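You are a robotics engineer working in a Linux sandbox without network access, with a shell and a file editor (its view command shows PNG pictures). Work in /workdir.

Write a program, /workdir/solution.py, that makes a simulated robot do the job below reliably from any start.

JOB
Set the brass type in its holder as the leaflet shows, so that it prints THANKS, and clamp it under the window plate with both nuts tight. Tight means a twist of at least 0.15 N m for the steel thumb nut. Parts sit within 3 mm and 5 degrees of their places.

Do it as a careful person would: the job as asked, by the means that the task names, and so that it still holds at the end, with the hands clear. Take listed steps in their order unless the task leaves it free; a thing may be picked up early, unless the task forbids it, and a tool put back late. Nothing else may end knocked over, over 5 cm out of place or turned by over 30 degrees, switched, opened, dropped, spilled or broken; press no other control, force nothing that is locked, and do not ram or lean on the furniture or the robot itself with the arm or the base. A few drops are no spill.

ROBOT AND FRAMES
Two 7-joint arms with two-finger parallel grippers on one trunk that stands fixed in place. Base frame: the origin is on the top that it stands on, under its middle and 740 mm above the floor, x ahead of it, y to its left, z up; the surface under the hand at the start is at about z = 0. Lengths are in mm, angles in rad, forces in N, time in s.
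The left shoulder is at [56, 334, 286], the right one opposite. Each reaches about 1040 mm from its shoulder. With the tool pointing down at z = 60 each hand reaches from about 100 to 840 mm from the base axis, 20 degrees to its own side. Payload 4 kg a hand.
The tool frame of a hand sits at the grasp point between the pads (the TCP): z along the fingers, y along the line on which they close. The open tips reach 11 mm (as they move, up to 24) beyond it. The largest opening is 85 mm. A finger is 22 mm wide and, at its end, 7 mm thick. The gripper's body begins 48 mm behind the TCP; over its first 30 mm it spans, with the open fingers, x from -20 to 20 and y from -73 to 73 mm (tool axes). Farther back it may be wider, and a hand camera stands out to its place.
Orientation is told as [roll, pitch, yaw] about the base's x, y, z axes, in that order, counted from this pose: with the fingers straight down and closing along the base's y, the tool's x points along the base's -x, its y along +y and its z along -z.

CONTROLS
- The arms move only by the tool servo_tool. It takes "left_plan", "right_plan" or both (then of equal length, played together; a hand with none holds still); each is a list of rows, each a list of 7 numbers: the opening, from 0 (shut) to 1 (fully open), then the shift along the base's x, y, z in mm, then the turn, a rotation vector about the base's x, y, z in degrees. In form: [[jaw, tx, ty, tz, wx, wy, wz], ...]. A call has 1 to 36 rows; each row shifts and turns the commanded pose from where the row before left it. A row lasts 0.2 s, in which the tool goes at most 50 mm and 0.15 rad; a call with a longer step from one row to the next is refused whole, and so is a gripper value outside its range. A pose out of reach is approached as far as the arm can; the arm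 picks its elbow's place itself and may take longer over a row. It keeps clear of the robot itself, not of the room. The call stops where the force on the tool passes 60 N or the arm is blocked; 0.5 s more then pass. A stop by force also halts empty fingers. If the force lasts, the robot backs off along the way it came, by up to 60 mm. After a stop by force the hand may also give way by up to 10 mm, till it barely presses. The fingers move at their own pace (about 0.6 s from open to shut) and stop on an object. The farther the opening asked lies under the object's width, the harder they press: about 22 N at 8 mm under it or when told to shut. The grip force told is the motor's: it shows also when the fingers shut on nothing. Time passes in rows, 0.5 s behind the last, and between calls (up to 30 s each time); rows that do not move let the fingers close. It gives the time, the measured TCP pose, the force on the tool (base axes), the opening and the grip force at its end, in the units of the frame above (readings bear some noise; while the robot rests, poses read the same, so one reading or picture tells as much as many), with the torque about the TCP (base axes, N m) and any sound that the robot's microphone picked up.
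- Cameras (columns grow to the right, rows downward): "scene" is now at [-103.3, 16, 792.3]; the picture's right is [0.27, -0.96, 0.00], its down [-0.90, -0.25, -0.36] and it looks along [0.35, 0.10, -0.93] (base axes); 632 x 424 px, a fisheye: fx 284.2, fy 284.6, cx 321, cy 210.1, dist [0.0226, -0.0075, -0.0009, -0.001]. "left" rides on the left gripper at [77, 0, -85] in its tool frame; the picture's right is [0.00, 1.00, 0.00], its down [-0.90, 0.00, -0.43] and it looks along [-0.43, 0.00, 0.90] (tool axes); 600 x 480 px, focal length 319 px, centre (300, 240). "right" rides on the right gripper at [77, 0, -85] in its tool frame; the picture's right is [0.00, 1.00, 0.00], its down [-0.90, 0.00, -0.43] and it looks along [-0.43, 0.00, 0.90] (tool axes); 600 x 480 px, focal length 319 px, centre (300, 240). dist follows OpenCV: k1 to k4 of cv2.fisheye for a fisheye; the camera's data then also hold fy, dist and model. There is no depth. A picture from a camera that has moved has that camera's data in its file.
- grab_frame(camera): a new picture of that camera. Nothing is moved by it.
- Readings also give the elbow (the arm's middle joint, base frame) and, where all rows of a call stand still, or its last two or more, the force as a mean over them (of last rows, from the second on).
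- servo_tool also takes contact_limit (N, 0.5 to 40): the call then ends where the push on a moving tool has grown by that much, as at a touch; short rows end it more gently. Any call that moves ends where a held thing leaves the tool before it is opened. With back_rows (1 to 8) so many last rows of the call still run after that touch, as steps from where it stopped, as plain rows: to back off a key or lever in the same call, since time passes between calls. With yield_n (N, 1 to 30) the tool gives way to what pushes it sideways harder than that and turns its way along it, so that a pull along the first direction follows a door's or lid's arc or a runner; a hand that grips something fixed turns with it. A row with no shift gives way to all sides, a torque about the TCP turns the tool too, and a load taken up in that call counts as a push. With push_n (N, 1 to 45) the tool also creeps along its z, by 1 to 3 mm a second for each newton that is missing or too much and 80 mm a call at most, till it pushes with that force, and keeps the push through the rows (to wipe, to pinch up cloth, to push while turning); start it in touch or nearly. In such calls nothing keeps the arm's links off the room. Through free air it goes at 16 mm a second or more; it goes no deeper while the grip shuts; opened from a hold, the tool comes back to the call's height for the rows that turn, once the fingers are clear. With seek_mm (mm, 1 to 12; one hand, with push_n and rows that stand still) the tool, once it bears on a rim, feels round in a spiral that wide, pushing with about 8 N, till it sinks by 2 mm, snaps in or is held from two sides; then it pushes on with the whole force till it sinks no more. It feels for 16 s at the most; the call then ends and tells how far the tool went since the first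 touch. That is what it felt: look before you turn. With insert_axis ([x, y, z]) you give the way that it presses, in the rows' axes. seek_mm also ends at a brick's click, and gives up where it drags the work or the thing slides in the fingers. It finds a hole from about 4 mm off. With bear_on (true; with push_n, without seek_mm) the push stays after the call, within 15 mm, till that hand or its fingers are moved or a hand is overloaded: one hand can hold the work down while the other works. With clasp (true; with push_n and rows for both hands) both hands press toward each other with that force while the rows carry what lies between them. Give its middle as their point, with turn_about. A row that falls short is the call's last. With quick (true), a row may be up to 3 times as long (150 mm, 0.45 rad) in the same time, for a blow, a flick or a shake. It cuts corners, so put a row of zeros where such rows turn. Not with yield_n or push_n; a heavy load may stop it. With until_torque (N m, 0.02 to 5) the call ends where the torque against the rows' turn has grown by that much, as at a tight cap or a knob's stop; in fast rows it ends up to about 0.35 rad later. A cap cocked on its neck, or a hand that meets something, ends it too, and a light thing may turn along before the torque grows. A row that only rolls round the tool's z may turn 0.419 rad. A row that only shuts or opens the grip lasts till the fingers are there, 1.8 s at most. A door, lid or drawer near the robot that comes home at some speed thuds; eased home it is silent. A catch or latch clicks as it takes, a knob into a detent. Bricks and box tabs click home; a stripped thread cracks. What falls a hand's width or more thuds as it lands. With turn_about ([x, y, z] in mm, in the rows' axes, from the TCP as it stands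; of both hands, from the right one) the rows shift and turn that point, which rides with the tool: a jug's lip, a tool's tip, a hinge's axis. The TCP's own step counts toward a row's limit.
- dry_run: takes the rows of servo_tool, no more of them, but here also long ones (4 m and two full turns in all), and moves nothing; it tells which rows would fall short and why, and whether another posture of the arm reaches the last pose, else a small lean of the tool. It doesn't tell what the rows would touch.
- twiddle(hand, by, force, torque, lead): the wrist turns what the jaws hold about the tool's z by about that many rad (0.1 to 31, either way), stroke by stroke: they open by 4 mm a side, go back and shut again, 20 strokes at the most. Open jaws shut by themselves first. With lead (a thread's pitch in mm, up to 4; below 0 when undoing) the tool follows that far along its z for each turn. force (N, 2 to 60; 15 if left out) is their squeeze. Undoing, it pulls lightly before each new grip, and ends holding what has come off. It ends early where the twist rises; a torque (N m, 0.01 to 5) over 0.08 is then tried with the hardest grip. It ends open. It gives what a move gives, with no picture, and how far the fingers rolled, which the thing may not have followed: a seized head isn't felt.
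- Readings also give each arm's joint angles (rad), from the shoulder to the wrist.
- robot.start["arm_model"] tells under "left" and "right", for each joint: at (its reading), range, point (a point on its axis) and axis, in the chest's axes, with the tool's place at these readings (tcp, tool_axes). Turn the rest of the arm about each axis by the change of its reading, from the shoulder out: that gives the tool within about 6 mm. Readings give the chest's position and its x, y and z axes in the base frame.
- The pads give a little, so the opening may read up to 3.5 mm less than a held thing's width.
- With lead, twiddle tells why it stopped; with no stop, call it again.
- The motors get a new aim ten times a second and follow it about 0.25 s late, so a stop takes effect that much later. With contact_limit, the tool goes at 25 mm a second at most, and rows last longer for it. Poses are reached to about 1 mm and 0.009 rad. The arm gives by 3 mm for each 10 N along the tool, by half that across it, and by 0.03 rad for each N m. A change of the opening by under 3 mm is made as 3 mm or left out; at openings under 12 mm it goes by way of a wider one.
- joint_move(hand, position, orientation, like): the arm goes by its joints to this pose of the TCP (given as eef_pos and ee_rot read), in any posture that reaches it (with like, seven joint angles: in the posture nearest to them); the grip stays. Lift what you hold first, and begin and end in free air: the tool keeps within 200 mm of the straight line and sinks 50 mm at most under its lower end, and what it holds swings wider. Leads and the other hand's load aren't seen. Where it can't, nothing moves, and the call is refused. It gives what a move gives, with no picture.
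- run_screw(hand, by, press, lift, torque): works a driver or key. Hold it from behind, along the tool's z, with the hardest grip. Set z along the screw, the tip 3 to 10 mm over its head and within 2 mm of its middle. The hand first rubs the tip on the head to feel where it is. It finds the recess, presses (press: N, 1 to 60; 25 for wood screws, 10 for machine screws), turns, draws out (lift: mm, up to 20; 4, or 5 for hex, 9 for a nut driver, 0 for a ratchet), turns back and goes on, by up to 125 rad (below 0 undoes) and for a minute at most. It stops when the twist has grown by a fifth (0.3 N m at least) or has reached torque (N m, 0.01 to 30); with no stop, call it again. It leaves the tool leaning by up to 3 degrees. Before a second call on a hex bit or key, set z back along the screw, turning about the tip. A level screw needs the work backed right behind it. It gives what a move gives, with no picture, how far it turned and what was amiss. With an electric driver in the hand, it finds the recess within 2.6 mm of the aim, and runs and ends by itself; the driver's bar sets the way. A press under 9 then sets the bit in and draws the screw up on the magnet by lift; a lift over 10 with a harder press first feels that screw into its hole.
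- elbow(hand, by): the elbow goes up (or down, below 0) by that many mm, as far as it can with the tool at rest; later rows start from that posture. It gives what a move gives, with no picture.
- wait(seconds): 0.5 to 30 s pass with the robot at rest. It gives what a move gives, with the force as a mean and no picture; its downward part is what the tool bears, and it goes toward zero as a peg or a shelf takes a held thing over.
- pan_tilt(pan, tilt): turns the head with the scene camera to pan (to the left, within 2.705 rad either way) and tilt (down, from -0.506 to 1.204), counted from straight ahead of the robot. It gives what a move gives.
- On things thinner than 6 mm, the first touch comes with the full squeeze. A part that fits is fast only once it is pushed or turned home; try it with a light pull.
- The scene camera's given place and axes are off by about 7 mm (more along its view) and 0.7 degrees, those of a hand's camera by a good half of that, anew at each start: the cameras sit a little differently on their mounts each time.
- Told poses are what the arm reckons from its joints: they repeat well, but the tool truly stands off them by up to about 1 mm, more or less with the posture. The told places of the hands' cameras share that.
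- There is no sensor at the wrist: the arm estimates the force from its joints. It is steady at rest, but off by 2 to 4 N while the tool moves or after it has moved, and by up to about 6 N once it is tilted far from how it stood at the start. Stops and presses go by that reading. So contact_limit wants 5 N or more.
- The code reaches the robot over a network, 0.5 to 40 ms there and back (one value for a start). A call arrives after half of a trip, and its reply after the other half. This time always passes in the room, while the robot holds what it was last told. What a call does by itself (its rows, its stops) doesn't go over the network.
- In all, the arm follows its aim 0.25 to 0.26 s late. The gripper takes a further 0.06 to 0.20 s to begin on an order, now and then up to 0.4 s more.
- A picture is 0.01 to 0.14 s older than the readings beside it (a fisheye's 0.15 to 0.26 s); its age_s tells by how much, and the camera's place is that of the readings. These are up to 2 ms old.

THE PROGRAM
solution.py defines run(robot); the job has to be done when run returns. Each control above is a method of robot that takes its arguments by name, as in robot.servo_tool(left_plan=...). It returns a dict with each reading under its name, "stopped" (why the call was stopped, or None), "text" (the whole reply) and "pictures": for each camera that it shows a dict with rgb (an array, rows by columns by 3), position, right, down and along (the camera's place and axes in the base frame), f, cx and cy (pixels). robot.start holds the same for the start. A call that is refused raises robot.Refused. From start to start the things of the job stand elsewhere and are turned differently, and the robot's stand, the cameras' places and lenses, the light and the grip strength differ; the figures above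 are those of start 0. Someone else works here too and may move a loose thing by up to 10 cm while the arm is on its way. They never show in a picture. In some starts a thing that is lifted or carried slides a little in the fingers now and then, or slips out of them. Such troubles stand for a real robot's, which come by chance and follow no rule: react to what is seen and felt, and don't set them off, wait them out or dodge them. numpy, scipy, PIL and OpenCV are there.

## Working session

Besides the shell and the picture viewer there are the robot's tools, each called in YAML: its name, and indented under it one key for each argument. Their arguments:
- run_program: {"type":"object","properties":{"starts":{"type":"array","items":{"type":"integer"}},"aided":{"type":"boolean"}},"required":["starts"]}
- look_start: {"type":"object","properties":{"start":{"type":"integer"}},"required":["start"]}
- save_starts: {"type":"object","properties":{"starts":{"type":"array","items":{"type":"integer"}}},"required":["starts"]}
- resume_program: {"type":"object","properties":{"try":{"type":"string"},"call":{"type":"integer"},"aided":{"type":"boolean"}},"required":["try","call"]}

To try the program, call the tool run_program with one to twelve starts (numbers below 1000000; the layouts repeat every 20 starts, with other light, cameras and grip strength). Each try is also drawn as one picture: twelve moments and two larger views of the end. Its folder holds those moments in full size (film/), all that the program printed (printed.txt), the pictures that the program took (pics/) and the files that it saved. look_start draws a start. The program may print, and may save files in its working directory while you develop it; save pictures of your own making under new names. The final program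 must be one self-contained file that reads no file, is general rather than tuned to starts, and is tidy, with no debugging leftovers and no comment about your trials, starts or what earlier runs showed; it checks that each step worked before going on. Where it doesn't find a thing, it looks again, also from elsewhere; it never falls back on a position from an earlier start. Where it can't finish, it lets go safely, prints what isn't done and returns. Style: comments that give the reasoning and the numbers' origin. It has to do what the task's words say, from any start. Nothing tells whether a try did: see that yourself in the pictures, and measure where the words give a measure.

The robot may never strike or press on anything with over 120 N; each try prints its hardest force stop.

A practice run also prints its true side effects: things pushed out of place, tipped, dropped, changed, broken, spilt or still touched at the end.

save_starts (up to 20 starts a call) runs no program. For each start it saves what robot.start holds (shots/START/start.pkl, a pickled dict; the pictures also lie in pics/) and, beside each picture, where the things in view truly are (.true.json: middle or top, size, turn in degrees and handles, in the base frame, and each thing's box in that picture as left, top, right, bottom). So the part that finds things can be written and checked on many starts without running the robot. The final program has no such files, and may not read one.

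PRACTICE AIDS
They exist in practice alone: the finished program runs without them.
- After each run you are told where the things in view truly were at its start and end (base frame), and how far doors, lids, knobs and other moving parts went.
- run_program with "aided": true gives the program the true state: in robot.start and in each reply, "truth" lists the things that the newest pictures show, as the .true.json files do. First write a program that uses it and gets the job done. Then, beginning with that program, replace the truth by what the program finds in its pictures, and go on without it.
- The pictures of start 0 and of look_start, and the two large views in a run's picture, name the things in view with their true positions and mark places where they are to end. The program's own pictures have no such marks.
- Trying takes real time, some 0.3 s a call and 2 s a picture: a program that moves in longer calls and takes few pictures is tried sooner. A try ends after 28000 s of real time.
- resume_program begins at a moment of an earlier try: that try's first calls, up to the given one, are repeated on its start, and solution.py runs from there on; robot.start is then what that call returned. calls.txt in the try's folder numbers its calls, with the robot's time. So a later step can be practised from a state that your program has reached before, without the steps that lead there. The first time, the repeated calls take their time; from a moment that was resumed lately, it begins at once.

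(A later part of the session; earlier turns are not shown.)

```bash
cd /workdir; cat dev/p6_hand.py
```

```text
# ---------------------------------------------------------------- the hands

OPEN = 85.0
CAMERA = np.array([77.0, 0.0, -85.0])  # in the tool's axes
TOUCH = 6.0  # N; the force reading wanders by up to 4 N in a move
TWIST = 0.2  # N m, a third more than is asked for
APPROACH = 45.0  # the straight run in to a grip: from there the camera sees the part just above the fingertips


def upright(x, y, z, yaw):
    return shift(x, y, z) @ turn(z=yaw) @ DOWN


def robot_body(arms):
    """The head's mast with its round foot and bracket, and the arms' own columns, as the hand cameras show them."""
    mast = [Shape([box(0, 0, (-48, 0))], radius=48), Shape([box((-45, 62), 70, (0, 105)), MAST])]
    return ([Thing("mast", np.eye(4), shape) for shape in mast]
            + [Thing("arm", shift(*arm.points[0, :2]), Shape([box(0, 0, (0, 290))], radius=48)) for arm in arms])


@functools.cache
def hand_skin(opening):
    """Points all over the fingers, the camera and the wrist, in the tool's axes; closest together at the tips."""
    fingers = [skin(solid, spacing) for solid, spacing in zip(finger_boxes(opening), (2.5, 4, 8) * 2)]
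    housings = [skin(box((-60, 98), 32, (-125, -75)), 10), skin(box(60, 84, (-90, -46)), 10)]
    wrist = [48 * spokes(20) + (0, 0, z) for z in range(-340, -80, 16)]
    return np.concatenate(fingers + housings + wrist)


class Hand:
    """One arm with its gripper and camera. It asks the bench what to keep clear of, and to get the other arm away."""

    def __init__(self, robot, name, bench):
        self.robot, self.name = robot, name
        self.obstacles, self.make_way = bench.obstacles, functools.partial(bench.make_way_for, self)
        self.side = 1 if name == "left" else -1
        chest = pose_of(robot.start["chest position"], robot.start["chest axes"])
        self.arm = Arm(robot.start["arm_model"][name], chest)
        self.camera = Camera(robot.start["pictures"][name], self.told_pose(robot.start))
        self.opening = OPEN  # as asked for
        self.load = None  # the thing that it holds
        self.hold = None  # its pose in the tool's axes
        self.grip = None  # and how it was taken
        self.note(robot.start)

    def told_pose(self, reply):
        pose = shift(*reply[f"{self.name}_eef_pos"])
        pose[:3, :3] = Rotation.from_euler("xyz", reply[f"{self.name}_ee_rot"]).as_matrix()
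        return pose @ DOWN

    def note(self, reply):
        """Takes in a reply's readings. Raises Trouble if the fingers have closed up on their load."""
        self.pose = self.aim = self.camera.bias @ self.told_pose(reply)
        self.angles = np.array(reply[f"{self.name}_joint angles"])
        self.width = reply[f"{self.name}_width"]
        if self.load:
            self.load.pose = self.pose @ self.hold
            if self.width < self.grip.width / 2:
                lost, self.load = self.load, None
                raise Trouble(f"the {lost.name} has slipped out of the fingers", lost)
        return reply.get("stopped")

    def look(self):
        return View(self.robot.grab_frame(camera=self.name)["pictures"][self.name], self.camera, self.pose, self.width)

    def servo(self, steps, **options):
        rows = [[self.opening / OPEN, *map(float, step)] for step in steps]
        return self.note(self.robot.servo_tool(**{f"{self.name}_plan": rows}, **options))

    def set_jaws(self, opening):
        if opening != self.opening:
            self.opening = opening
            self.servo([np.zeros(6)])

    def step_to(self, target):
        return np.r_[(target - self.aim)[:3, 3], rotation_vector(target @ inverse(self.aim))]

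    def glide(self, target, pace=20.0, feel=False):
        """A short, straight move of pace mm a row. With feel it ends at a touch; returns whether it did."""
        step = self.step_to(target)
        count = int(np.clip(np.ceil(max(np.linalg.norm(step[:3]) / pace, np.linalg.norm(step[3:]) / 6)), 1, 36))
        stopped = self.servo([step / count] * count, **({"contact_limit": TOUCH} if feel else {}))
        if stopped and not feel:
            raise Trouble(f"the {self.name} hand was stopped: {stopped}")
        if not stopped:
            miss = offset(target, self.pose)
            if abs(miss).max() > 3:
                raise Trouble(f"the {self.name} hand has fallen short")
            # Rows count from the last aim. The arm lands about 0.3 mm off that, partly by sag and partly by
            # chance, so half of the miss is made up for in the next move.
            self.aim = moved(target, miss / 2)
        return bool(stopped)

    def has_room(self, pose, opening, margin, but=None):
        """Whether the hand and its load keep the margin from everything else at this pose."""
        points = hand_skin(round(opening))
        if self.load:
            points = np.concatenate([points, carry(self.hold, self.load.shape.skin)])
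        points = carry(pose, points)
        return not any(body.touches(points, margin) for body in self.obstacles() if body not in (self.load, but))

    def reaches(self, *poses):
        return all(self.arm.posture(pose) is not None for pose in poses)

    def spares_robot(self, pose):
        """Whether the robot itself finds the arm clear of its mast and its other arm at this pose."""
        row = [self.opening / OPEN, *map(float, self.step_to(pose))]
        return "no clear posture" not in self.robot.dry_run(**{f"{self.name}_plan": [row]})["text"]

    def route_is_clear(self, stops):
        """Whether there is room on the way through these poses, with all joints turning in step."""
        angles = self.angles
        for stop in stops:
            goal = self.arm.posture(stop)
            if goal is None:
                return False
            count = int(np.degrees(abs(goal - angles) @ (1, 1, 1, 1, 0.5, 0.5, 0.2)) / 2) + 2  # about 10 mm apart
            for between in np.linspace(angles, goal, count)[1:]:
                pose = self.arm.forward(between)[0]
                leeway = min(np.linalg.norm((pose - end)[:3, 3]) for end in (self.pose, stops[-1]))
                if not self.has_room(pose, self.width, min(8, leeway / 5 - 1)):  # the two ends may be tight
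                    return False
                if pose[2, 3] < min(self.pose[2, 3], stops[-1][2, 3], 100) - 10:  # no dip: things may have been moved
                    return False
            angles = goal
        return True

    def find_way(self, target):
        """A long move on the lowest clear route, where a slip does least harm. Returns whether it got there."""
        def hub(pose):
            return upright(310, np.clip(pose[1, 3], -220, 220), max(pose[2, 3], 170), heading(pose @ DOWN))

        start = self.pose
        routes = [[]] + [[shift(z=lift) @ start, shift(z=lift) @ target] for lift in (25, 60, 120)]
        routes += [[hub(target)], [hub(start)], [hub(start), hub(target)],
                   [shift(z=60) @ start, hub(start), hub(target), shift(z=60) @ target]]
        clear = (route + [target] for route in routes if self.route_is_clear(route + [target]))
        return any(all(map(self.swing, route)) for route in itertools.islice(clear, 3))

    def travel(self, target):
        if not self.find_way(target):
            raise Trouble(f"the {self.name} hand has no clear way")

    def swing(self, pose):
        """One move by joints, so that the elbow stays up. Returns False if the robot refuses it."""
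        told = inverse(self.camera.bias) @ pose @ DOWN
        try:
            reply = self.robot.joint_move(hand=self.name, position=told[:3, 3].tolist(),
                                          orientation=Rotation.from_matrix(told[:3, :3]).as_euler("xyz").tolist(),
                                          like=self.arm.posture(pose).tolist())
        except self.robot.Refused:
            return False
        if self.note(reply):
            raise Trouble(f"the {self.name} hand was stopped: {reply['stopped']}")
        return True

    def viewpoint(self, point, bearing, slant, yaw, distance):
        """The pose from which the camera looks at a point from this bearing, slanting off the vertical.

        The point lies 10 degrees off the tool's z, which is half way between the picture's top and the fingers.
        """
        toward = -(turn(z=bearing) @ turn(y=slant))[:3, 2]
        pose = turn(z=yaw) @ DOWN
        axis = np.cross((pose @ turn(y=-10))[:3, 2], toward)
        pose = turn(*unit(axis) * np.degrees(np.arcsin(np.linalg.norm(axis)))) @ pose
        return shift(*(point - distance * toward - carry(pose, CAMERA))) @ pose

    def effort(self, pose):
        """The widest turn of a joint on the way to a pose, in rad; endless if it is out of reach."""
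        angles = self.arm.posture(pose)
        return np.inf if angles is None else abs(angles - self.angles).max()

    def look_at(self, point, bearing, slant, distance, yaws=range(0, 360, 40)):
        """A view of a point from about this side, or None."""
        others, above = [body for body in self.obstacles() if body is not self.load], point + np.array([[0, 0, 45]])
        for angle, aside in itertools.product((slant, 0.6 * slant), (0, 30, -30, 60, -60)):
            poses = [self.viewpoint(point, bearing + aside, angle, yaw, distance) for yaw in yaws]
            if any(body.hides(carry(poses[0], CAMERA), above)[0] for body in others):
                continue
            for pose in sorted(poses, key=self.effort):
                if self.has_room(pose, self.width, 12) and self.reaches(pose):
                    self.make_way()
                    if self.spares_robot(pose):
                        if self.find_way(pose):
                            return self.look()
                        break
        return None

    def park(self):
        """High up on its own side, where the other arm passes under it."""
        pose = upright(330, 400 * self.side, 500, 60 * self.side)
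        if np.linalg.norm((pose - self.pose)[:3, 3]) > 10:
            self.travel(pose)

    def run_in(self, thing, grip):
        tool = thing.pose @ grip.tool
        self.glide(tool @ shift(z=-25))
        if self.glide(tool, pace=4, feel=True) and np.linalg.norm((tool - self.pose)[:3, 3]) > 3:
            raise Trouble(f"the fingers have met something on the way to the {thing.name}", thing)

    def take(self, thing, grip):
        self.run_in(thing, grip)
        self.set_jaws(0)
        if not -7 < self.width - grip.width < 4:  # the pads give by up to 3.5 mm, and unread types vary by as much
            raise Trouble(f"the fingers have not got the {thing.name}", thing)
        hold = inverse(self.pose) @ thing.pose
        self.load, self.grip, self.hold = thing, grip, shift(y=-(hold @ grip.tool)[1, 3]) @ hold  # they centre it

    def lift(self):
        self.glide(shift(z=APPROACH) @ self.pose)

    def release(self):
        """Opens the fingers a little, if they are shut, and draws them back."""
        self.load = None
        self.set_jaws(self.opening or min(OPEN, self.width + 12))
        self.glide(self.pose @ shift(z=-APPROACH))

    def put_down(self, place):
        """Takes the load to about this pose; returns whether there was a way. The hand is upright while it travels."""
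        above = shift(z=APPROACH) @ place @ inverse(self.hold)
        stops = [upright(*pose[:3, 3] + (0, 0, 15), heading(pose @ DOWN))
                 for pose in (self.pose, above) if tilt(pose @ DOWN) > 10]
        if not all(map(self.find_way, stops + [above])):
            return False
        self.let_down()
        return True

    def let_down(self):
        """Lowers the load till it rests on something, the last 20 mm above the table slowly, and lets go."""
        floor = shift(z=-self.load.corners()[:, 2].min()) @ self.pose
        self.glide(shift(z=20) @ floor, pace=5, feel=True) or self.glide(shift(z=-5) @ floor, pace=1.5, feel=True)
        self.release()

    def screw(self, turns):
        """Runs a nut down with a light grip, which slips harmlessly once it sits. A call lasts for about 2.5 turns."""
        self.load, left = None, 2 * np.pi * turns
        for _ in range(4):
            reply = self.robot.twiddle(hand=self.name, by=min(left, 31), lead=PITCH, torque=TWIST)
            left -= reply["fingers rolled"]
            if self.note(reply) or left < 0.5:
                break
        self.opening = self.width

    def wrench(self):
        """Short strokes with the hardest grip. Returns whether the nut has stood against the twist.

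        The torque reading wanders by 0.15 N m, so that has to happen three times in a row, and each such stroke goes
        on for 12 degrees: the pads then slip, at about 0.3 N m. Longer strokes would drag the holder about.
        """
        start, opening, stands = self.pose, self.opening, 0
        stroke = [(0, 0, 0, 0, 0, -2)]
        for _ in range(15):
            self.set_jaws(0)
            gripped = abs(self.width - NUT_WIDTH) < 4
            stands = stands + 1 if self.servo(15 * stroke, until_torque=TWIST) and gripped else 0
            if stands:
                self.servo(6 * stroke)
            self.set_jaws(opening)
            if stands == 3:
                return True
            self.glide(start)
        return False


# ---------------------------------------------------------------- grips

Grip = collections.namedtuple("Grip", "tool width cost")  # the tool's pose in the part's axes
STEEPEST = 62.0  # a hand that leans more than this brings its wrist down to the table


def grip_at(site, width, depth, pitch=0, aside=0):
    """Closing along the site's y, with the tips depth beyond it. Deep grips near the middle hold best."""
    tool = site @ turn(y=pitch) @ DOWN @ shift(aside, 0, depth - finger_reach(width))
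    return Grip(tool, width, abs(aside) + np.linalg.norm(site[:3, 3]) - 4 * depth)


def fitting_grips(thing):
    """The grips with which a part can go into its place."""
    if thing.name == "nut":  # on the tool's axis, the tips 2 mm above its underside
        return [grip_at(turn(z=spin), NUT_WIDTH, 3) for spin in range(0, 360, 15)]
    if thing.name == "plate":  # across the middle, the tips 3 mm below it unless it lies flat on something
        return [grip_at(shift(x) @ turn(z=spin), PLATE_WIDTH, depth)
                for depth in (8, 3.3) for x in (0, 12, -12) for spin in (0, 180)]
    # The tips stay 2.5 mm above the foot, and the 22 mm wide fingers 2 mm behind the face that meets the row.
    site = shift(TYPES[thing.name][0] / 2 - 13, 0, FOOT_HEIGHT + 2.5 - TYPE_HEIGHT / 2)
    return [grip_at(site @ turn(z=spin), BODY_WIDTH, 0) for spin in (0, 180)]


def plate_grips():
    """Across its width or, where a finger finds no room beside it, by a bar of its window, if need be by the edges."""
    bar, middle = (PLATE_WIDTH - WINDOW_WIDTH) / 2, (PLATE_WIDTH + WINDOW_WIDTH) / 4
    sites = [(turn(), PLATE_WIDTH)]
    for side, roll in itertools.product((-1, 1), (0, 18, -18)):
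        across = carry(turn(x=roll), corners(box(0, bar, PLATE_THICKNESS)))[:, 1]
        sites.append((shift(y=side * middle) @ turn(x=roll), np.ptp(across)))
    return [grip_at(shift(x, 0, -PLATE_THICKNESS / 2) @ site @ turn(z=spin), width, depth) for site, width in sites
            for x in (0, 20, -20, 45, -45) for spin in (0, 180) for depth in (5.5, 3, 0.8)]


def all_grips(thing):
    """The grips for just moving a part: a nut across a diameter or its faces, a type across any of its sizes."""
    if thing.name == "plate":
        return plate_grips()
    if thing.name == "nut":
        sites = [(turn(z=spin), NUT_WIDTH) for spin in range(0, 360, 15)]
        sites += [(turn(x=side), NUT_HEIGHT) for side in (-90, 90)]
        depths, asides = (3, 1.2, 0.3), (0, 7, -7)
    else:
        body, foot = shift(z=FOOT_HEIGHT / 2), shift(z=(FOOT_HEIGHT - TYPE_HEIGHT) / 2)
        sizes = ((body, BODY_WIDTH), (foot, FOOT_WIDTH), (turn(z=90), np.ptp(thing.shape.solids[0][:, 0])),
                 (turn(x=90), TYPE_HEIGHT))
        sites = [(site @ turn(z=spin), width) for site, width in sizes for spin in (0, 180)]
        depths, asides = (5, 2, 0, -1.5), (0, 1.5, -1.5, 4, -4, 7, -7)
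    return [grip_at(site, width, depth, pitch, aside) for site, width in sites for pitch in range(-180, 180, 15)
            if tilt(thing.pose @ site @ turn(y=pitch)) < STEEPEST for depth in depths for aside in asides]


def opening_for(hand, thing, grip):
    """How wide to open for a grip: 6 mm a side, or 3 in a tight spot. None if the hand cannot get at it."""
    tool = thing.pose @ grip.tool
    if hand.has_room(tool, grip.width + 3, 1.1) and hand.reaches(tool, tool @ shift(z=-APPROACH)):
        for opening in (grip.width + 12, grip.width + 6):
            if all(hand.has_room(tool @ shift(z=-back), opening, 1.2) for back in (0, 10, 25, APPROACH)):
                return opening
    return None


WAYS = ("upright", "sideways", "as it is")  # to put a part down, the best first


def rest_for(thing, grip, way):
    """The attitude in which a part is put down from a grip. Sideways, a type lies flat and a nut stands on its rim."""
    if way == "sideways":
        spins = range(0, 360, 15 if thing.name == "nut" else 180)
        return min((turn(y=90) @ turn(z=spin) for spin in spins), key=lambda rest: tilt(rest @ grip.tool @ DOWN))
    return turn() if way == "upright" else shift(*-thing.position) @ thing.pose
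```

```bash
cd /workdir; cat dev/p7_bench.py
```

```text
# ---------------------------------------------------------------- keeping track of what is where

# x, y, z and yaw of the left hand for its wide views; the right hand's are mirrored. The second set is for a search.
STATIONS = ((260, 150, 280, 0), (260, 230, 300, 90), (260, 30, 300, 90), (270, 100, 280, 180))
MORE_STATIONS = ((330, 380, 300, 60), (380, 150, 300, 90), (230, 20, 260, 150), (240, 160, 240, 30))
TURNS_ALIKE = ("H", "N", "S", "plate")  # the same after half a turn
MET = 0.55  # the share of its edges that a thing has to meet; a true fit makes 0.8 or more, a false one about 0.3


class Bench:
    """Both hands, and what their cameras have shown of the things on the table."""

    def __init__(self, robot):
        self.hands = [Hand(robot, name, self) for name in ("left", "right")]  # the one at work comes first
        bounds = [box(4000, (y, 2 * y), 4000) for y in (-590, 590)]
        self.table = Thing("table", np.eye(4), Shape([box(4000, 4000, (-100, 0))] + bounds))
        self.room = [self.table] + robot_body([hand.arm for hand in self.hands])
        self.board = self.leaflet = self.blocks = self.holder = self.plate = None
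        self.parts = []  # types and nuts

    def things(self):
        return [thing for thing in (self.holder, self.plate, *self.parts) if thing]

    def obstacles(self):
        return self.room + [thing for thing in (self.board, self.leaflet, self.blocks) if thing] + self.things()

    def named(self, *names):
        return [part for part in self.parts if part.name in names]

    def make_way_for(self, hand):
        self.hands.sort(key=lambda other: other is not hand)
        self.hands[1].park()

    def look_at(self, point, bearing, slant, distance):
        """A view by the hand at work or, if that cannot get there, by the other one."""
        for hand in list(self.hands):
            view = hand.look_at(point, bearing, slant, distance)
            if view:
                return view
        return None

    def look_round(self, point, slant=20, distance=190):
        """Views from three sides, or from two where there is little room; all by one hand, as they then agree best."""
        for hand in list(self.hands):
            views = list(filter(None, [hand.look_at(point, bearing, slant, distance) for bearing in (30, 150, 270)]))
            if len(views) > 1:
                return views
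        return []

    def survey(self, stations):
        views = []
        for hand in list(self.hands):
            hand.make_way()
            hand.set_jaws(OPEN)
            for x, y, z, yaw in stations:
                pose = shift(x, hand.side * y, z) @ turn(z=hand.side * yaw) @ turn(y=12) @ DOWN
                if hand.has_room(pose, OPEN, 12) and hand.reaches(pose):
                    hand.travel(pose)
                    views.append(hand.look())
        return Survey(views, self.room[1:])

    def set_up(self, survey):
        """Finds the large things, and by them how each camera sits on its mount."""
        survey.balance()
        self.board = survey.rectangle("board", (0, 0), 0.1, BOARD_TOP)
        self.leaflet = survey.leaflet(self.board)
        self.holder = survey.rectangle("holder", STEEL, 0.07, HOLDER_TOP)
        self.plate = survey.rectangle("plate", TEAL, 0.25, PLATE_REST)
        shared = None
        for hand in list(self.hands):
            self.calibrate(hand, [view for view in survey.views if view.camera is hand.camera])
            shared = shared or (*self.holder.position[:2], HOLDER_TOP)
            error = shift(*(shared - self.holder.position))  # each arm is off by about 1 mm in its own way
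            hand.camera.bias, hand.pose = error @ hand.camera.bias, error @ hand.pose
            self.holder.pose, self.plate.pose = error @ self.holder.pose, error @ self.plate.pose
        fit([self.board], survey.views, (5, 5, 0.5, 0.1, 0.1, 2), (10, 6, 4, 2))
        self.board.pose = levelled(self.board.pose, BOARD_TOP)
        self.leaflet = survey.leaflet(self.board)
        self.turn_holder_by_mark()
        self.align(self.plate)
        self.blocks = Thing("blocks", levelled(self.plate.pose, PLATE_REST))

    def calibrate(self, hand, views):
        """With the hand turned three ways over two things, a fault of the mount shifts each view differently."""
        between = 0.7 * self.holder.position + 0.3 * self.plate.position
        for yaw, side, slant in ((180, 0, 8), (180, 180, 32), (90, 180, 12), (0, 180, 32), (0, 0, 8)):
            views.append(hand.look_at(between, hand.side * yaw + side, slant, 220, [hand.side * yaw]))
        hand.camera.mount = np.eye(4)
        met = fit([self.holder, self.plate], list(filter(None, views)), (4, 4, 1, 0.3, 0.3, 2),
                  (10, 10, 6, 4, 3, 2, 2), calibrate=True)
        if min(met) < MET:
            raise Trouble("the holder and the plate have not been found")

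    def turn_holder_by_mark(self):
        """The leaflet shows the holder with its red mark in front; that side becomes its -y."""
        redness = {}
        for spin in (0, 180):
            pose = self.holder.pose @ turn(z=spin)
            mark = carry(pose, [(x, -23, z) for x in range(-24, 25, 4) for z in (-6, -8.5, -11)])
            view = self.look_at(mark.mean(0), heading(pose) - 90, 35, 200)
            if view:
                red, blue = sample(view.tint(), view.project(mark)[None])[0].T
                redness[spin] = np.percentile(red + np.minimum(blue, 0), 75)  # brass is reddish too, but lacks blue
        if max(redness.values(), default=0) < 0.3:
            raise Trouble("the holder's red mark has not been seen")
        self.holder.pose = self.holder.pose @ turn(z=max(redness, key=redness.get))

    def is_over_holder(self, thing):
        return self.holder.is_under(thing.position)

    def assembly(self):
        """The holder and all that rests on it."""
        return [thing for thing in self.things() if self.is_over_holder(thing) and thing is not self.hands[0].load]

    def move_holder(self, pose):
        change = pose @ inverse(self.holder.pose)
        for thing in self.assembly():
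            thing.pose = change @ thing.pose

    def track_holder(self, views):
        """Follows the holder by its edges; under the plate, also by the parts on it. Raises Trouble if it is gone."""
        members = [self.holder]
        if self.is_over_holder(self.plate):
            members = [thing for thing in self.assembly() if thing.name != "nut"]
        levelling = levelled(self.holder.pose, HOLDER_TOP) @ inverse(self.holder.pose)
        seen = [Thing(thing.name, levelling @ thing.pose) for thing in members]
        others = seen + [thing for thing in self.things() if thing not in members]
        if fit(seen[:1], views, (3, 3, 0.5, 0.3, 0.3, 2), (10, 6, 4, 3, 2, 2), others, seen[1:])[0] < MET:
            raise Trouble("the holder is not where it was")
        self.move_holder(seen[0].pose)

    def align(self, thing):
        """Takes a part that is the same after half a turn the way round that the holder lies."""
        if thing.name in TURNS_ALIKE and thing.pose[:3, 0] @ self.holder.pose[:3, 0] < 0:
            thing.pose = thing.pose @ turn(z=180)

    def find_again(self, thing, guesses):
        """The holder's or the plate's pose, from close views at the first of these guesses that bears them out."""
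        others = [other for other in self.things() if other is not thing]
        for guess in guesses:
            seen, views = Thing(thing.name, guess.pose), self.look_round(guess.position, distance=230)
            if views and fit([seen], views, (5, 5, 3, 4, 2, 2), (10, 8, 6, 4, 3, 2, 2), others)[0] > MET:
                return seen.pose @ turn(z=180 * (seen.pose[:3, 0] @ self.holder.pose[:3, 0] < 0))
        raise Trouble(f"the {thing.name} has not been found")

    def find_large_parts(self, survey):
        """Only the studs let the plate lie level at its seat's height; it then tells where the hidden holder is."""
        pose = self.find_again(self.plate, [survey.plate(), self.plate])
        if tilt(pose) < 3 and abs(pose[2, 3] - HOLDER_TOP - PLATE_THICKNESS) < 2.5:
            self.plate.pose = self.holder.pose @ seat("plate")
            self.move_holder(levelled(pose, HOLDER_TOP))
            return
        self.plate.pose = pose
        if self.plate_is_aside():
            guesses = [self.holder, survey.rectangle("holder", STEEL, 0.07, HOLDER_TOP)]
            self.move_holder(levelled(self.find_again(self.holder, guesses), HOLDER_TOP))

    def plate_is_aside(self):
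        """Whether it lies level on its blocks or the board, rather than on the holder or anything else."""
        return tilt(self.plate.pose) < 3 and self.plate.position[2] < PLATE_REST + 3

    def examine(self, name, spot):
        """Looks for a type or a nut at a spot, if need be again from lower down, and notes it."""
        for slant in (20, 35):
            views = self.look_round(spot, slant)
            thing = views and recognise(name, spot, views, self.things(), (self.table, self.board))
            if thing:
                break
        else:
            return None
        if thing.name == "nut" and tilt(thing.pose) > 90:  # it is taken to be the right way up till that fails
            thing.pose = thing.pose @ turn(x=180)
        if tilt(thing.pose) < 3:
            thing.pose = levelled(thing.pose, thing.position[2])
        for floor in (0, BOARD_TOP):  # what it rests on tells its height better than the views do
            clearance = thing.corners()[:, 2].min() - floor
            if abs(clearance) < 3:
                thing.pose = shift(z=-clearance) @ thing.pose
        self.align(thing)
        self.parts = [part for part in self.parts if np.linalg.norm(part.position - thing.position) > 9
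                      and not (part.name == thing.name and part.name in TYPES)] + [thing]
        return thing

    def find_types(self, survey):
        """Has a close look at all brass that is not yet known."""
        self.parts = [part for part in self.parts if part.name != "lump"]
        spots = survey.brass_spots(self.parts, self.room + [self.leaflet])
        for spot in sorted(spots, key=lambda spot: self.hands[0].side * spot[1]):
            if all(part.distance(spot) > 2 for part in self.parts) and not self.examine("type", spot):
                self.parts.append(Thing("lump", shift(*spot)))

    def find_nuts(self, survey):
        """Has a close look at likely spots while a nut is missing. With a stud in its hole it is hard to make out."""
        covers = [Thing(thing.name, thing.pose, Shape([box(*np.ptp(thing.shape.corners, axis=0)[:2], 60)]))
                  for thing in (self.plate, self.holder)]  # the window and the pocket are not bare ground
        spots = survey.spots_on(self.plate, self.named("nut"))[:2] if self.is_over_holder(self.plate) else []
        spots += survey.steel_spots(self.board, self.room + covers + [self.leaflet, self.blocks] + self.parts)[:6]
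        for spot in spots:
            if len(self.named("nut")) < 2 and not self.examine("nut", spot):
                places = [self.holder.pose @ seat("nut", side) for side in (1, -1)]
                self.parts += [Thing("nut", place) for place in places if gap(place, shift(*spot)) < 6]

    def is_complete(self):
        return len(self.named("nut")) >= 2 and len(self.named(*WORD, "type")) >= len(WORD)

    def find_stray(self, stray):
        """Looks for a type or a nut where it was last seen. Which way up a nut is can only be remembered."""
        self.parts.remove(stray)
        below = np.r_[stray.position[:2], 35 if self.is_over_holder(stray) else 16]
        found = self.examine("nut" if stray.name == "nut" else "type", below)
        if found and found.name == "nut" and found.pose[:3, 2] @ stray.pose[:3, 2] < 0:
            found.pose = found.pose @ turn(x=180)

    def take_stock(self, stray=None, thorough=False):
        """Brings the picture of the table up to date; if just one part is in doubt, a look at that may do."""
        if stray in self.parts:
            self.find_stray(stray)
            if self.is_complete() and not thorough:
                return
        for stations in (STATIONS, MORE_STATIONS):
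            survey = self.survey(stations)
            if not self.blocks:
                self.set_up(survey)
            elif stations is STATIONS:
                self.find_large_parts(survey)
            self.find_types(survey)
            self.find_nuts(survey)
            if self.is_complete():
                return

    def confirm(self, thing, views):
        """Fits a thing where it is believed to be. Raises Trouble if it is not there."""
        spread = (3, 3, 0.3, 0.3, 0.3, 5) if tilt(thing.pose) < 3 else (1, 1, 1, 2, 2, 2)
        seen = Thing(thing.name, thing.pose)
        met = fit([seen], views, spread, (8, 6, 4, 3, 2, 2), [other for other in self.things() if other is not thing])
        if met[0] < MET:
            raise Trouble(f"the {thing.name} is not where it was", thing)
        thing.pose = seen.pose
```

```bash
cd /workdir; cat dev/p8_job.py
```

```text
# ---------------------------------------------------------------- the job

DITHER = ((0, 0), (0, 0), (0, 0.5), (0, -0.5), (0.6, 0), (-0.6, 0), (0, 1), (0, -1))  # for a part that has not gone in
MOST_STEPS, MOST_REPEATS = 80, 8  # before it gives up; without a mishap the job takes about 15 steps


class Job(Bench):
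    """The steps of the leaflet. Which one is due is told from where the things are, so it can go on after a mishap."""

    def __init__(self, robot):
        super().__init__(robot)
        self.refusal = robot.Refused
        self.threaded = set()  # the studs (1 or -1, along the holder's x) whose thread has taken a nut
        self.tight = set()  # and those whose nut has stood against the full twist

    def is_seated(self, thing):
        """Inside the 3 mm and 5 degrees that are allowed, with a margin for the measurement."""
        miss = abs(offset(self.holder.pose @ seat(thing.name), thing.pose))
        return np.all(miss < (1.8, 1.5, 1.8, 3.5, 3.5, 3.5))

    def nut_on(self, side):
        """The upright nut that has this stud in its hole, or None."""
        for nut in self.named("nut"):
            miss = offset(self.holder.pose @ seat("nut", side), nut.pose)
            if np.linalg.norm(miss[:2]) < 6 and miss[2] < STUD_HEIGHT - PLATE_THICKNESS - 2 and tilt(nut.pose) < 10:
                return nut
        return None

    def steps_left(self):
        """What is still to do, in the leaflet's order: a description, and what does it."""
        steps, ends = [], (("first", 1), ("second", -1))
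        if not (self.threaded or self.blocks and self.is_seated(self.plate)):
            if self.blocks and not self.plate_is_aside():
                steps.append(("put the plate back", functools.partial(self.lay_out, self.plate)))
            steps += [(f"set the {letter}", functools.partial(self.set_type, letter)) for letter in WORD
                      if not any(map(self.is_seated, self.named(letter)))]
            steps.append(("lay the plate on", self.lay_plate))
        steps += [(f"put the {name} nut on", functools.partial(self.start_nut, side)) for name, side in ends
                  if not self.nut_on(side)]
        return steps + [(f"tighten the {name} nut", functools.partial(self.tighten, side)) for name, side in ends
                        if side not in self.tight]

    # -------- fetching

    def choose_grip(self, thing, grips, places):
        """A hand, a grip and an opening that get the thing to one of these places, and that place; or None."""
        for hand, grip in itertools.product(list(self.hands), sorted(grips, key=lambda grip: grip.cost)):
            opening = opening_for(hand, thing, grip)
            for place in places(hand, grip) if opening else ():
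                tools = [pose @ grip.tool for pose in (thing.pose, place)]
                if hand.reaches(tools[1], shift(z=APPROACH) @ tools[1]):
                    hand.make_way()
                    if all(map(hand.spares_robot, tools)):
                        return hand, grip, opening, place
                    break
        return None

    def pick_up(self, thing, hand, grip, opening):
        """The last look is from right above the grip, as the thing may have been moved while the arm was on its way."""
        hand.set_jaws(opening)
        hand.travel(thing.pose @ grip.tool @ shift(z=-APPROACH))
        self.confirm(thing, [hand.look()])
        hand.take(thing, grip)

    def fetch(self, thing, place, facing):
        """Takes a part up so that it can go into its place and returns the hand, or else lays it out better.

        If it can, it chooses the grip with which the camera will stand out along the holder's x to this side.
        """
        if tilt(thing.pose) < 3:
            grips = [grip._replace(cost=grip.cost - facing * grip.tool[0, 0]) for grip in fitting_grips(thing)]
            choice = self.choose_grip(thing, grips, lambda *_: [self.holder.pose @ place])
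            if choice:
                hand = choice[0]
                self.pick_up(thing, *choice[:3])
                self.refit_load(hand, hand.look(), (2, 2, 0.05))
                hand.lift()
                return hand
        self.lay_out(thing)
        return None

    def free_spots(self, thing):
        """Other places in the middle of the board, where both hands work well; the roomy and near ones first."""
        spots = level(np.mgrid[200:400:20, -200:201:20].reshape(2, -1).T, BOARD_TOP + 10)
        spots = spots[self.board.is_under(spots - (25, 0, 0)) & self.board.is_under(spots + (25, 0, 0))
                      & (thing.distance(spots) > 20)]
        room = np.min([other.distance(spots) for other in self.obstacles()[1:] if other not in (thing, self.board)], 0)
        return spots[np.argsort(np.linalg.norm(spots - thing.position, axis=1) / 20 - np.minimum(room, 60))][:6]

    def resting_places(self, thing, way, hand, grip):
        """Poses on free spots, for the plate first on its blocks, at which there is room for a thing and the hand."""
        rest = rest_for(thing, grip, way)
        height = BOARD_TOP - carry(rest, thing.shape.corners)[:, 2].min()
        places = [self.blocks.pose, self.blocks.pose @ turn(z=180)] if thing is self.plate else []
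        places += [shift(*spot[:2], height) @ turn(z=yaw) @ rest
                   for yaw, spot in itertools.product((0, 90, -90, 180), self.free_spots(thing))]
        for place in places:
            above, others = shift(z=1) @ place, [body for body in self.obstacles() if body is not thing]
            if (hand.has_room(above @ grip.tool, grip.width + 12, 0.5, but=thing) and hand.reaches(place @ grip.tool)
                    and not any(body.touches(carry(above, thing.shape.skin), 0.5) for body in others)):
                yield place

    def lay_out(self, thing):
        """Moves a part that leans, lies or is hard to get at to a free spot.

        The hand leans by 62 degrees at most, so a part that is upside down is righted in two such moves.
        """
        for way in WAYS:
            grips = all_grips(thing)
            leans = [max(tilt(pose @ grip.tool @ DOWN) for pose in (thing.pose, rest_for(thing, grip, way)))
                     for grip in grips]
            grips = [grip._replace(cost=grip.cost + 0.3 * lean) for grip, lean in zip(grips, leans) if lean < STEEPEST]
            choice = self.choose_grip(thing, grips, functools.partial(self.resting_places, thing, way))
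            if choice:
                hand, grip, opening, place = choice
                self.pick_up(thing, hand, grip, opening)
                hand.lift()
                if not hand.put_down(place):
                    raise Trouble(f"there is no clear way to put the {thing.name} down")
                return self.take_stock(thing)
        raise Trouble(f"there is no way to grip the {thing.name}", thing)

    # -------- fitting

    def refit_load(self, hand, view, spread):
        """Fits the load in the fingers: a type by its glyph, and the plate, which may swing, also by its lean."""
        load = hand.load
        seen = Thing(load.name, load.pose, GLYPHS.get(load.name))
        if load is self.plate:
            met = fit([seen], [view], (3, 3, 3, 0.3, 6, 0.3), (16, 12, 8, 6, 4, 3, 2, 2))[0]
        else:
            met = fit([seen], [view], (*spread, 0.1, 0.1, 0.3), (10, 8, 6, 4, 3, 2, 2))[0]
        if met < MET or tilt(seen.pose) > 10:
            raise Trouble(f"the {load.name} sits badly in the fingers")
        load.pose, hand.hold = seen.pose, inverse(hand.pose) @ seen.pose

    def sight_load(self, hand):
        """Fits the load in the fingers and the holder in one picture, so that the camera's own errors drop out.

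        One picture hardly tells a shift away from the camera from one downwards. What a small part has moved by
        since it was lifted is put down to its weight.
        """
        view = hand.look()
        self.refit_load(hand, view, (0.3, 0.3, 3))
        self.track_holder([view])

    def lower_into(self, hand, place, rim, depth):
        """Lowers the load to a place in the holder's axes. It would meet a rim that far above it if it were off.

        It has gone in once it is depth below the rim. If not, it is lifted, sighted again and tried a little aside.
        """
        def tool(x, y, z):
            return self.holder.pose @ shift(x, y, z) @ place @ inverse(hand.hold)

        for x, y in DITHER:
            hand.glide(tool(x, y, rim + 3), pace=4, feel=True)
            self.sight_load(hand)
            hand.glide(tool(x, y, rim + 2), pace=2, feel=True)
            hand.glide(tool(x, y, -2.5), pace=1.2, feel=True)
            if offset(self.holder.pose @ place, hand.load.pose)[2] < rim - depth:
                return
        raise Trouble(f"the {hand.load.name} does not go in")

    def set_type(self, letter):
        """A type goes in clear of the row, where it cannot land on its neighbour, and is then slid up to it."""
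        if not self.named(letter):
            if not self.named("type"):
                raise Trouble(f"the {letter} has not been found")
            return self.lay_out(self.named("type")[0])
        row = self.named(*WORD[:WORD.index(letter)])
        thing, place = self.named(letter)[0], seat(letter)
        strays = [part for part in self.named(*TYPES, "type", "nut") if self.is_over_holder(part)
                  and part not in row + [thing]]
        if strays:  # the fingers are wider than a type, so only the row's last one can be set or taken
            return self.lay_out(min(strays, key=lambda part: offset(self.holder.pose, part.pose)[0]))
        hand = self.fetch(thing, place, 1 if place[0, 3] > 20 else -1)  # so that an end of the holder is in view
        if hand:
            end = min((offset(self.holder.pose, part.pose)[0] - TYPES[part.name][0] / 2 for part in row),
                      default=POCKET_LENGTH / 2)
            leeway = min(3, (end - TYPES[letter][0] + POCKET_LENGTH / 2) / 2)
            entry = shift(end - leeway - TYPES[letter][0] / 2, 0, place[2, 3])
            hand.travel(self.holder.pose @ shift(z=35) @ entry @ inverse(hand.hold))
            self.sight_load(hand)
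            self.lower_into(hand, entry, POCKET_DEPTH, 4)
            if letter != WORD[-1]:
                hand.glide(self.holder.pose @ shift(z=0.7) @ place @ inverse(hand.hold), pace=1, feel=True)
            self.let_go(hand, thing)

    def let_go(self, hand, thing):
        hand.release()
        view = hand.look()
        thing.pose = self.holder.pose @ levelled(inverse(self.holder.pose) @ thing.pose, seat(thing.name)[2, 3])
        self.track_holder([view])
        self.confirm(thing, [view])

    def inspect_row(self):
        """Checks the place of each type that is set and reads its glyph: the right one, the right way up."""
        row = list(filter(self.is_seated, self.named(*WORD)))
        views = self.look_round(self.holder.position, distance=200)
        self.track_holder(views)
        for thing in row:
            self.confirm(thing, views)
            read, match = read_glyph(thing, views)
            self.align(read)
            if match < 0.7 or read.name != thing.name or not self.is_seated(read):
                raise Trouble(f"the {thing.name} is not set right", thing)

    def lay_plate(self):
        """The plate hides the holder, which is then followed by the glyphs in the window."""
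        self.inspect_row()
        hand = self.fetch(self.plate, seat("plate"), 1)
        if hand:
            hand.travel(self.holder.pose @ shift(z=35) @ inverse(hand.hold))
            self.sight_load(hand)
            self.lower_into(hand, seat("plate"), STUD_HEIGHT, 12)
            self.let_go(hand, self.plate)

    def start_nut(self, side):
        """A nut that is in line drops about 3.5 mm over the stud's tip before the thread takes it."""
        loose = [nut for nut in self.named("nut") if nut not in (self.nut_on(1), self.nut_on(-1))]
        if not loose:
            raise Trouble("a nut has not been found")
        top = shift(z=STUD_HEIGHT - PLATE_THICKNESS - 3.5) @ seat("nut", side)
        nut = min(loose, key=lambda nut: gap(nut.pose, self.holder.pose @ top))
        hand = self.fetch(nut, top, -side)
        if hand:
            hand.travel(self.holder.pose @ shift(z=22) @ top @ inverse(hand.hold))
            self.sight_load(hand)
            self.lower_into(hand, top, 3.5, 1.5)
            hand.screw(2)
            nut.pose = levelled(nut.pose, hand.pose[2, 3] - hand.hold[2, 3])
            hand.release()

    def slack(self, nut):
        """How far a nut stands above the plate; slanting views from all round tell that to about 0.3 mm."""
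        views = self.look_round(nut.position, slant=40, distance=150)
        self.track_holder(views)
        plate = Thing("plate", self.plate.pose)
        met = fit([nut, plate], views, (1, 1, 3, 0.3, 0.3, 0.3), (10, 8, 6, 4, 3, 2, 2), self.things())
        if min(met) < MET:
            raise Trouble("the nut is not on its stud", nut)
        return offset(plate.pose, nut.pose)[2] - NUT_HEIGHT / 2

    def tighten(self, side):
        """A nut is run down by a turn more than its slack, and wrenched only once it has been seen to sit.

        After its first two turns it hangs about 4 mm above the plate. One that is upside down has slid right down.
        """
        nut = self.nut_on(side)
        slack = self.slack(nut)
        if nut is not self.nut_on(side):
            raise Trouble("the nut is not on its stud", nut)
        if slack < 2 and side not in self.threaded:
            nut.pose = nut.pose @ turn(x=180)
            return
        self.threaded.add(side)
        grips = [grip._replace(cost=self.hands[0].effort(nut.pose @ grip.tool)) for grip in fitting_grips(nut)]
        choice = self.choose_grip(nut, grips, lambda *_: [nut.pose @ turn(z=-50)])  # with room for a stroke
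        if not choice:
            raise Trouble("there is no way to grip the nut", nut)
        hand, grip, opening, _ = choice
        hand.set_jaws(opening)
        hand.travel(nut.pose @ grip.tool @ shift(z=-APPROACH))
        hand.run_in(nut, grip)
        if slack > 1.2:
            hand.screw(slack / PITCH + 1)
            nut.pose = shift(z=-slack) @ nut.pose
        elif hand.wrench():
            self.tight.add(side)
        hand.release()

    # -------- the whole

    def get_clear(self):
        """Puts down what a hand still holds, at worst right where it is, and lifts the hand clear."""
        hand = self.hands[0]
        if hand.load:
            hand.glide(shift(z=20) @ hand.pose)
            grip = hand.grip._replace(tool=inverse(hand.hold))
            places = (place for way in WAYS for place in self.resting_places(hand.load, way, hand, grip))
            if not any(map(hand.put_down, itertools.islice(places, 4))):
                hand.let_down()
        elif hand.pose[2, 3] < 90:
            hand.release()

    def recover(self, stray, thorough):
        """Gets clear and has a fresh look, also at the row, which may have been knocked."""
        self.get_clear()
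        self.take_stock(None if stray in map(self.nut_on, self.threaded) else stray, thorough)
        if self.plate_is_aside() and any(map(self.is_seated, self.named(*WORD))):
            self.inspect_row()

    def carry_out(self):
        """Takes the steps in turn. If a trouble comes up a second time, the whole table is looked over."""
        troubles, repeats, stray, fresh = collections.Counter(), 0, None, False
        for _ in range(MOST_STEPS):
            step = "look round"
            try:
                if not fresh:
                    self.recover(stray, repeats > 1)
                    stray, fresh = None, True
                if not self.steps_left():
                    return
                step, action = self.steps_left()[0]
                action()
            except (Trouble, self.refusal) as trouble:
                print(f"While trying to {step}: {trouble}.")
                stray, fresh = getattr(trouble, "stray", None) or self.hands[0].load or stray, False
                troubles[str(trouble)] += 1
                repeats = troubles[str(trouble)]
                if repeats == MOST_REPEATS:
                    return

    def withdraw(self):
        for action in (self.get_clear, self.hands[0].park, self.hands[1].park):
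            try:
                action()
            except (Trouble, self.refusal) as trouble:
                print(f"While withdrawing: {trouble}.")


def run(robot):
    job = Job(robot)
    job.carry_out()
    job.withdraw()
    undone = [step for step, _ in job.steps_left()]
    print("Not done: " + ", ".join(undone) if undone else "Done: THANKS is set and clamped.")
```

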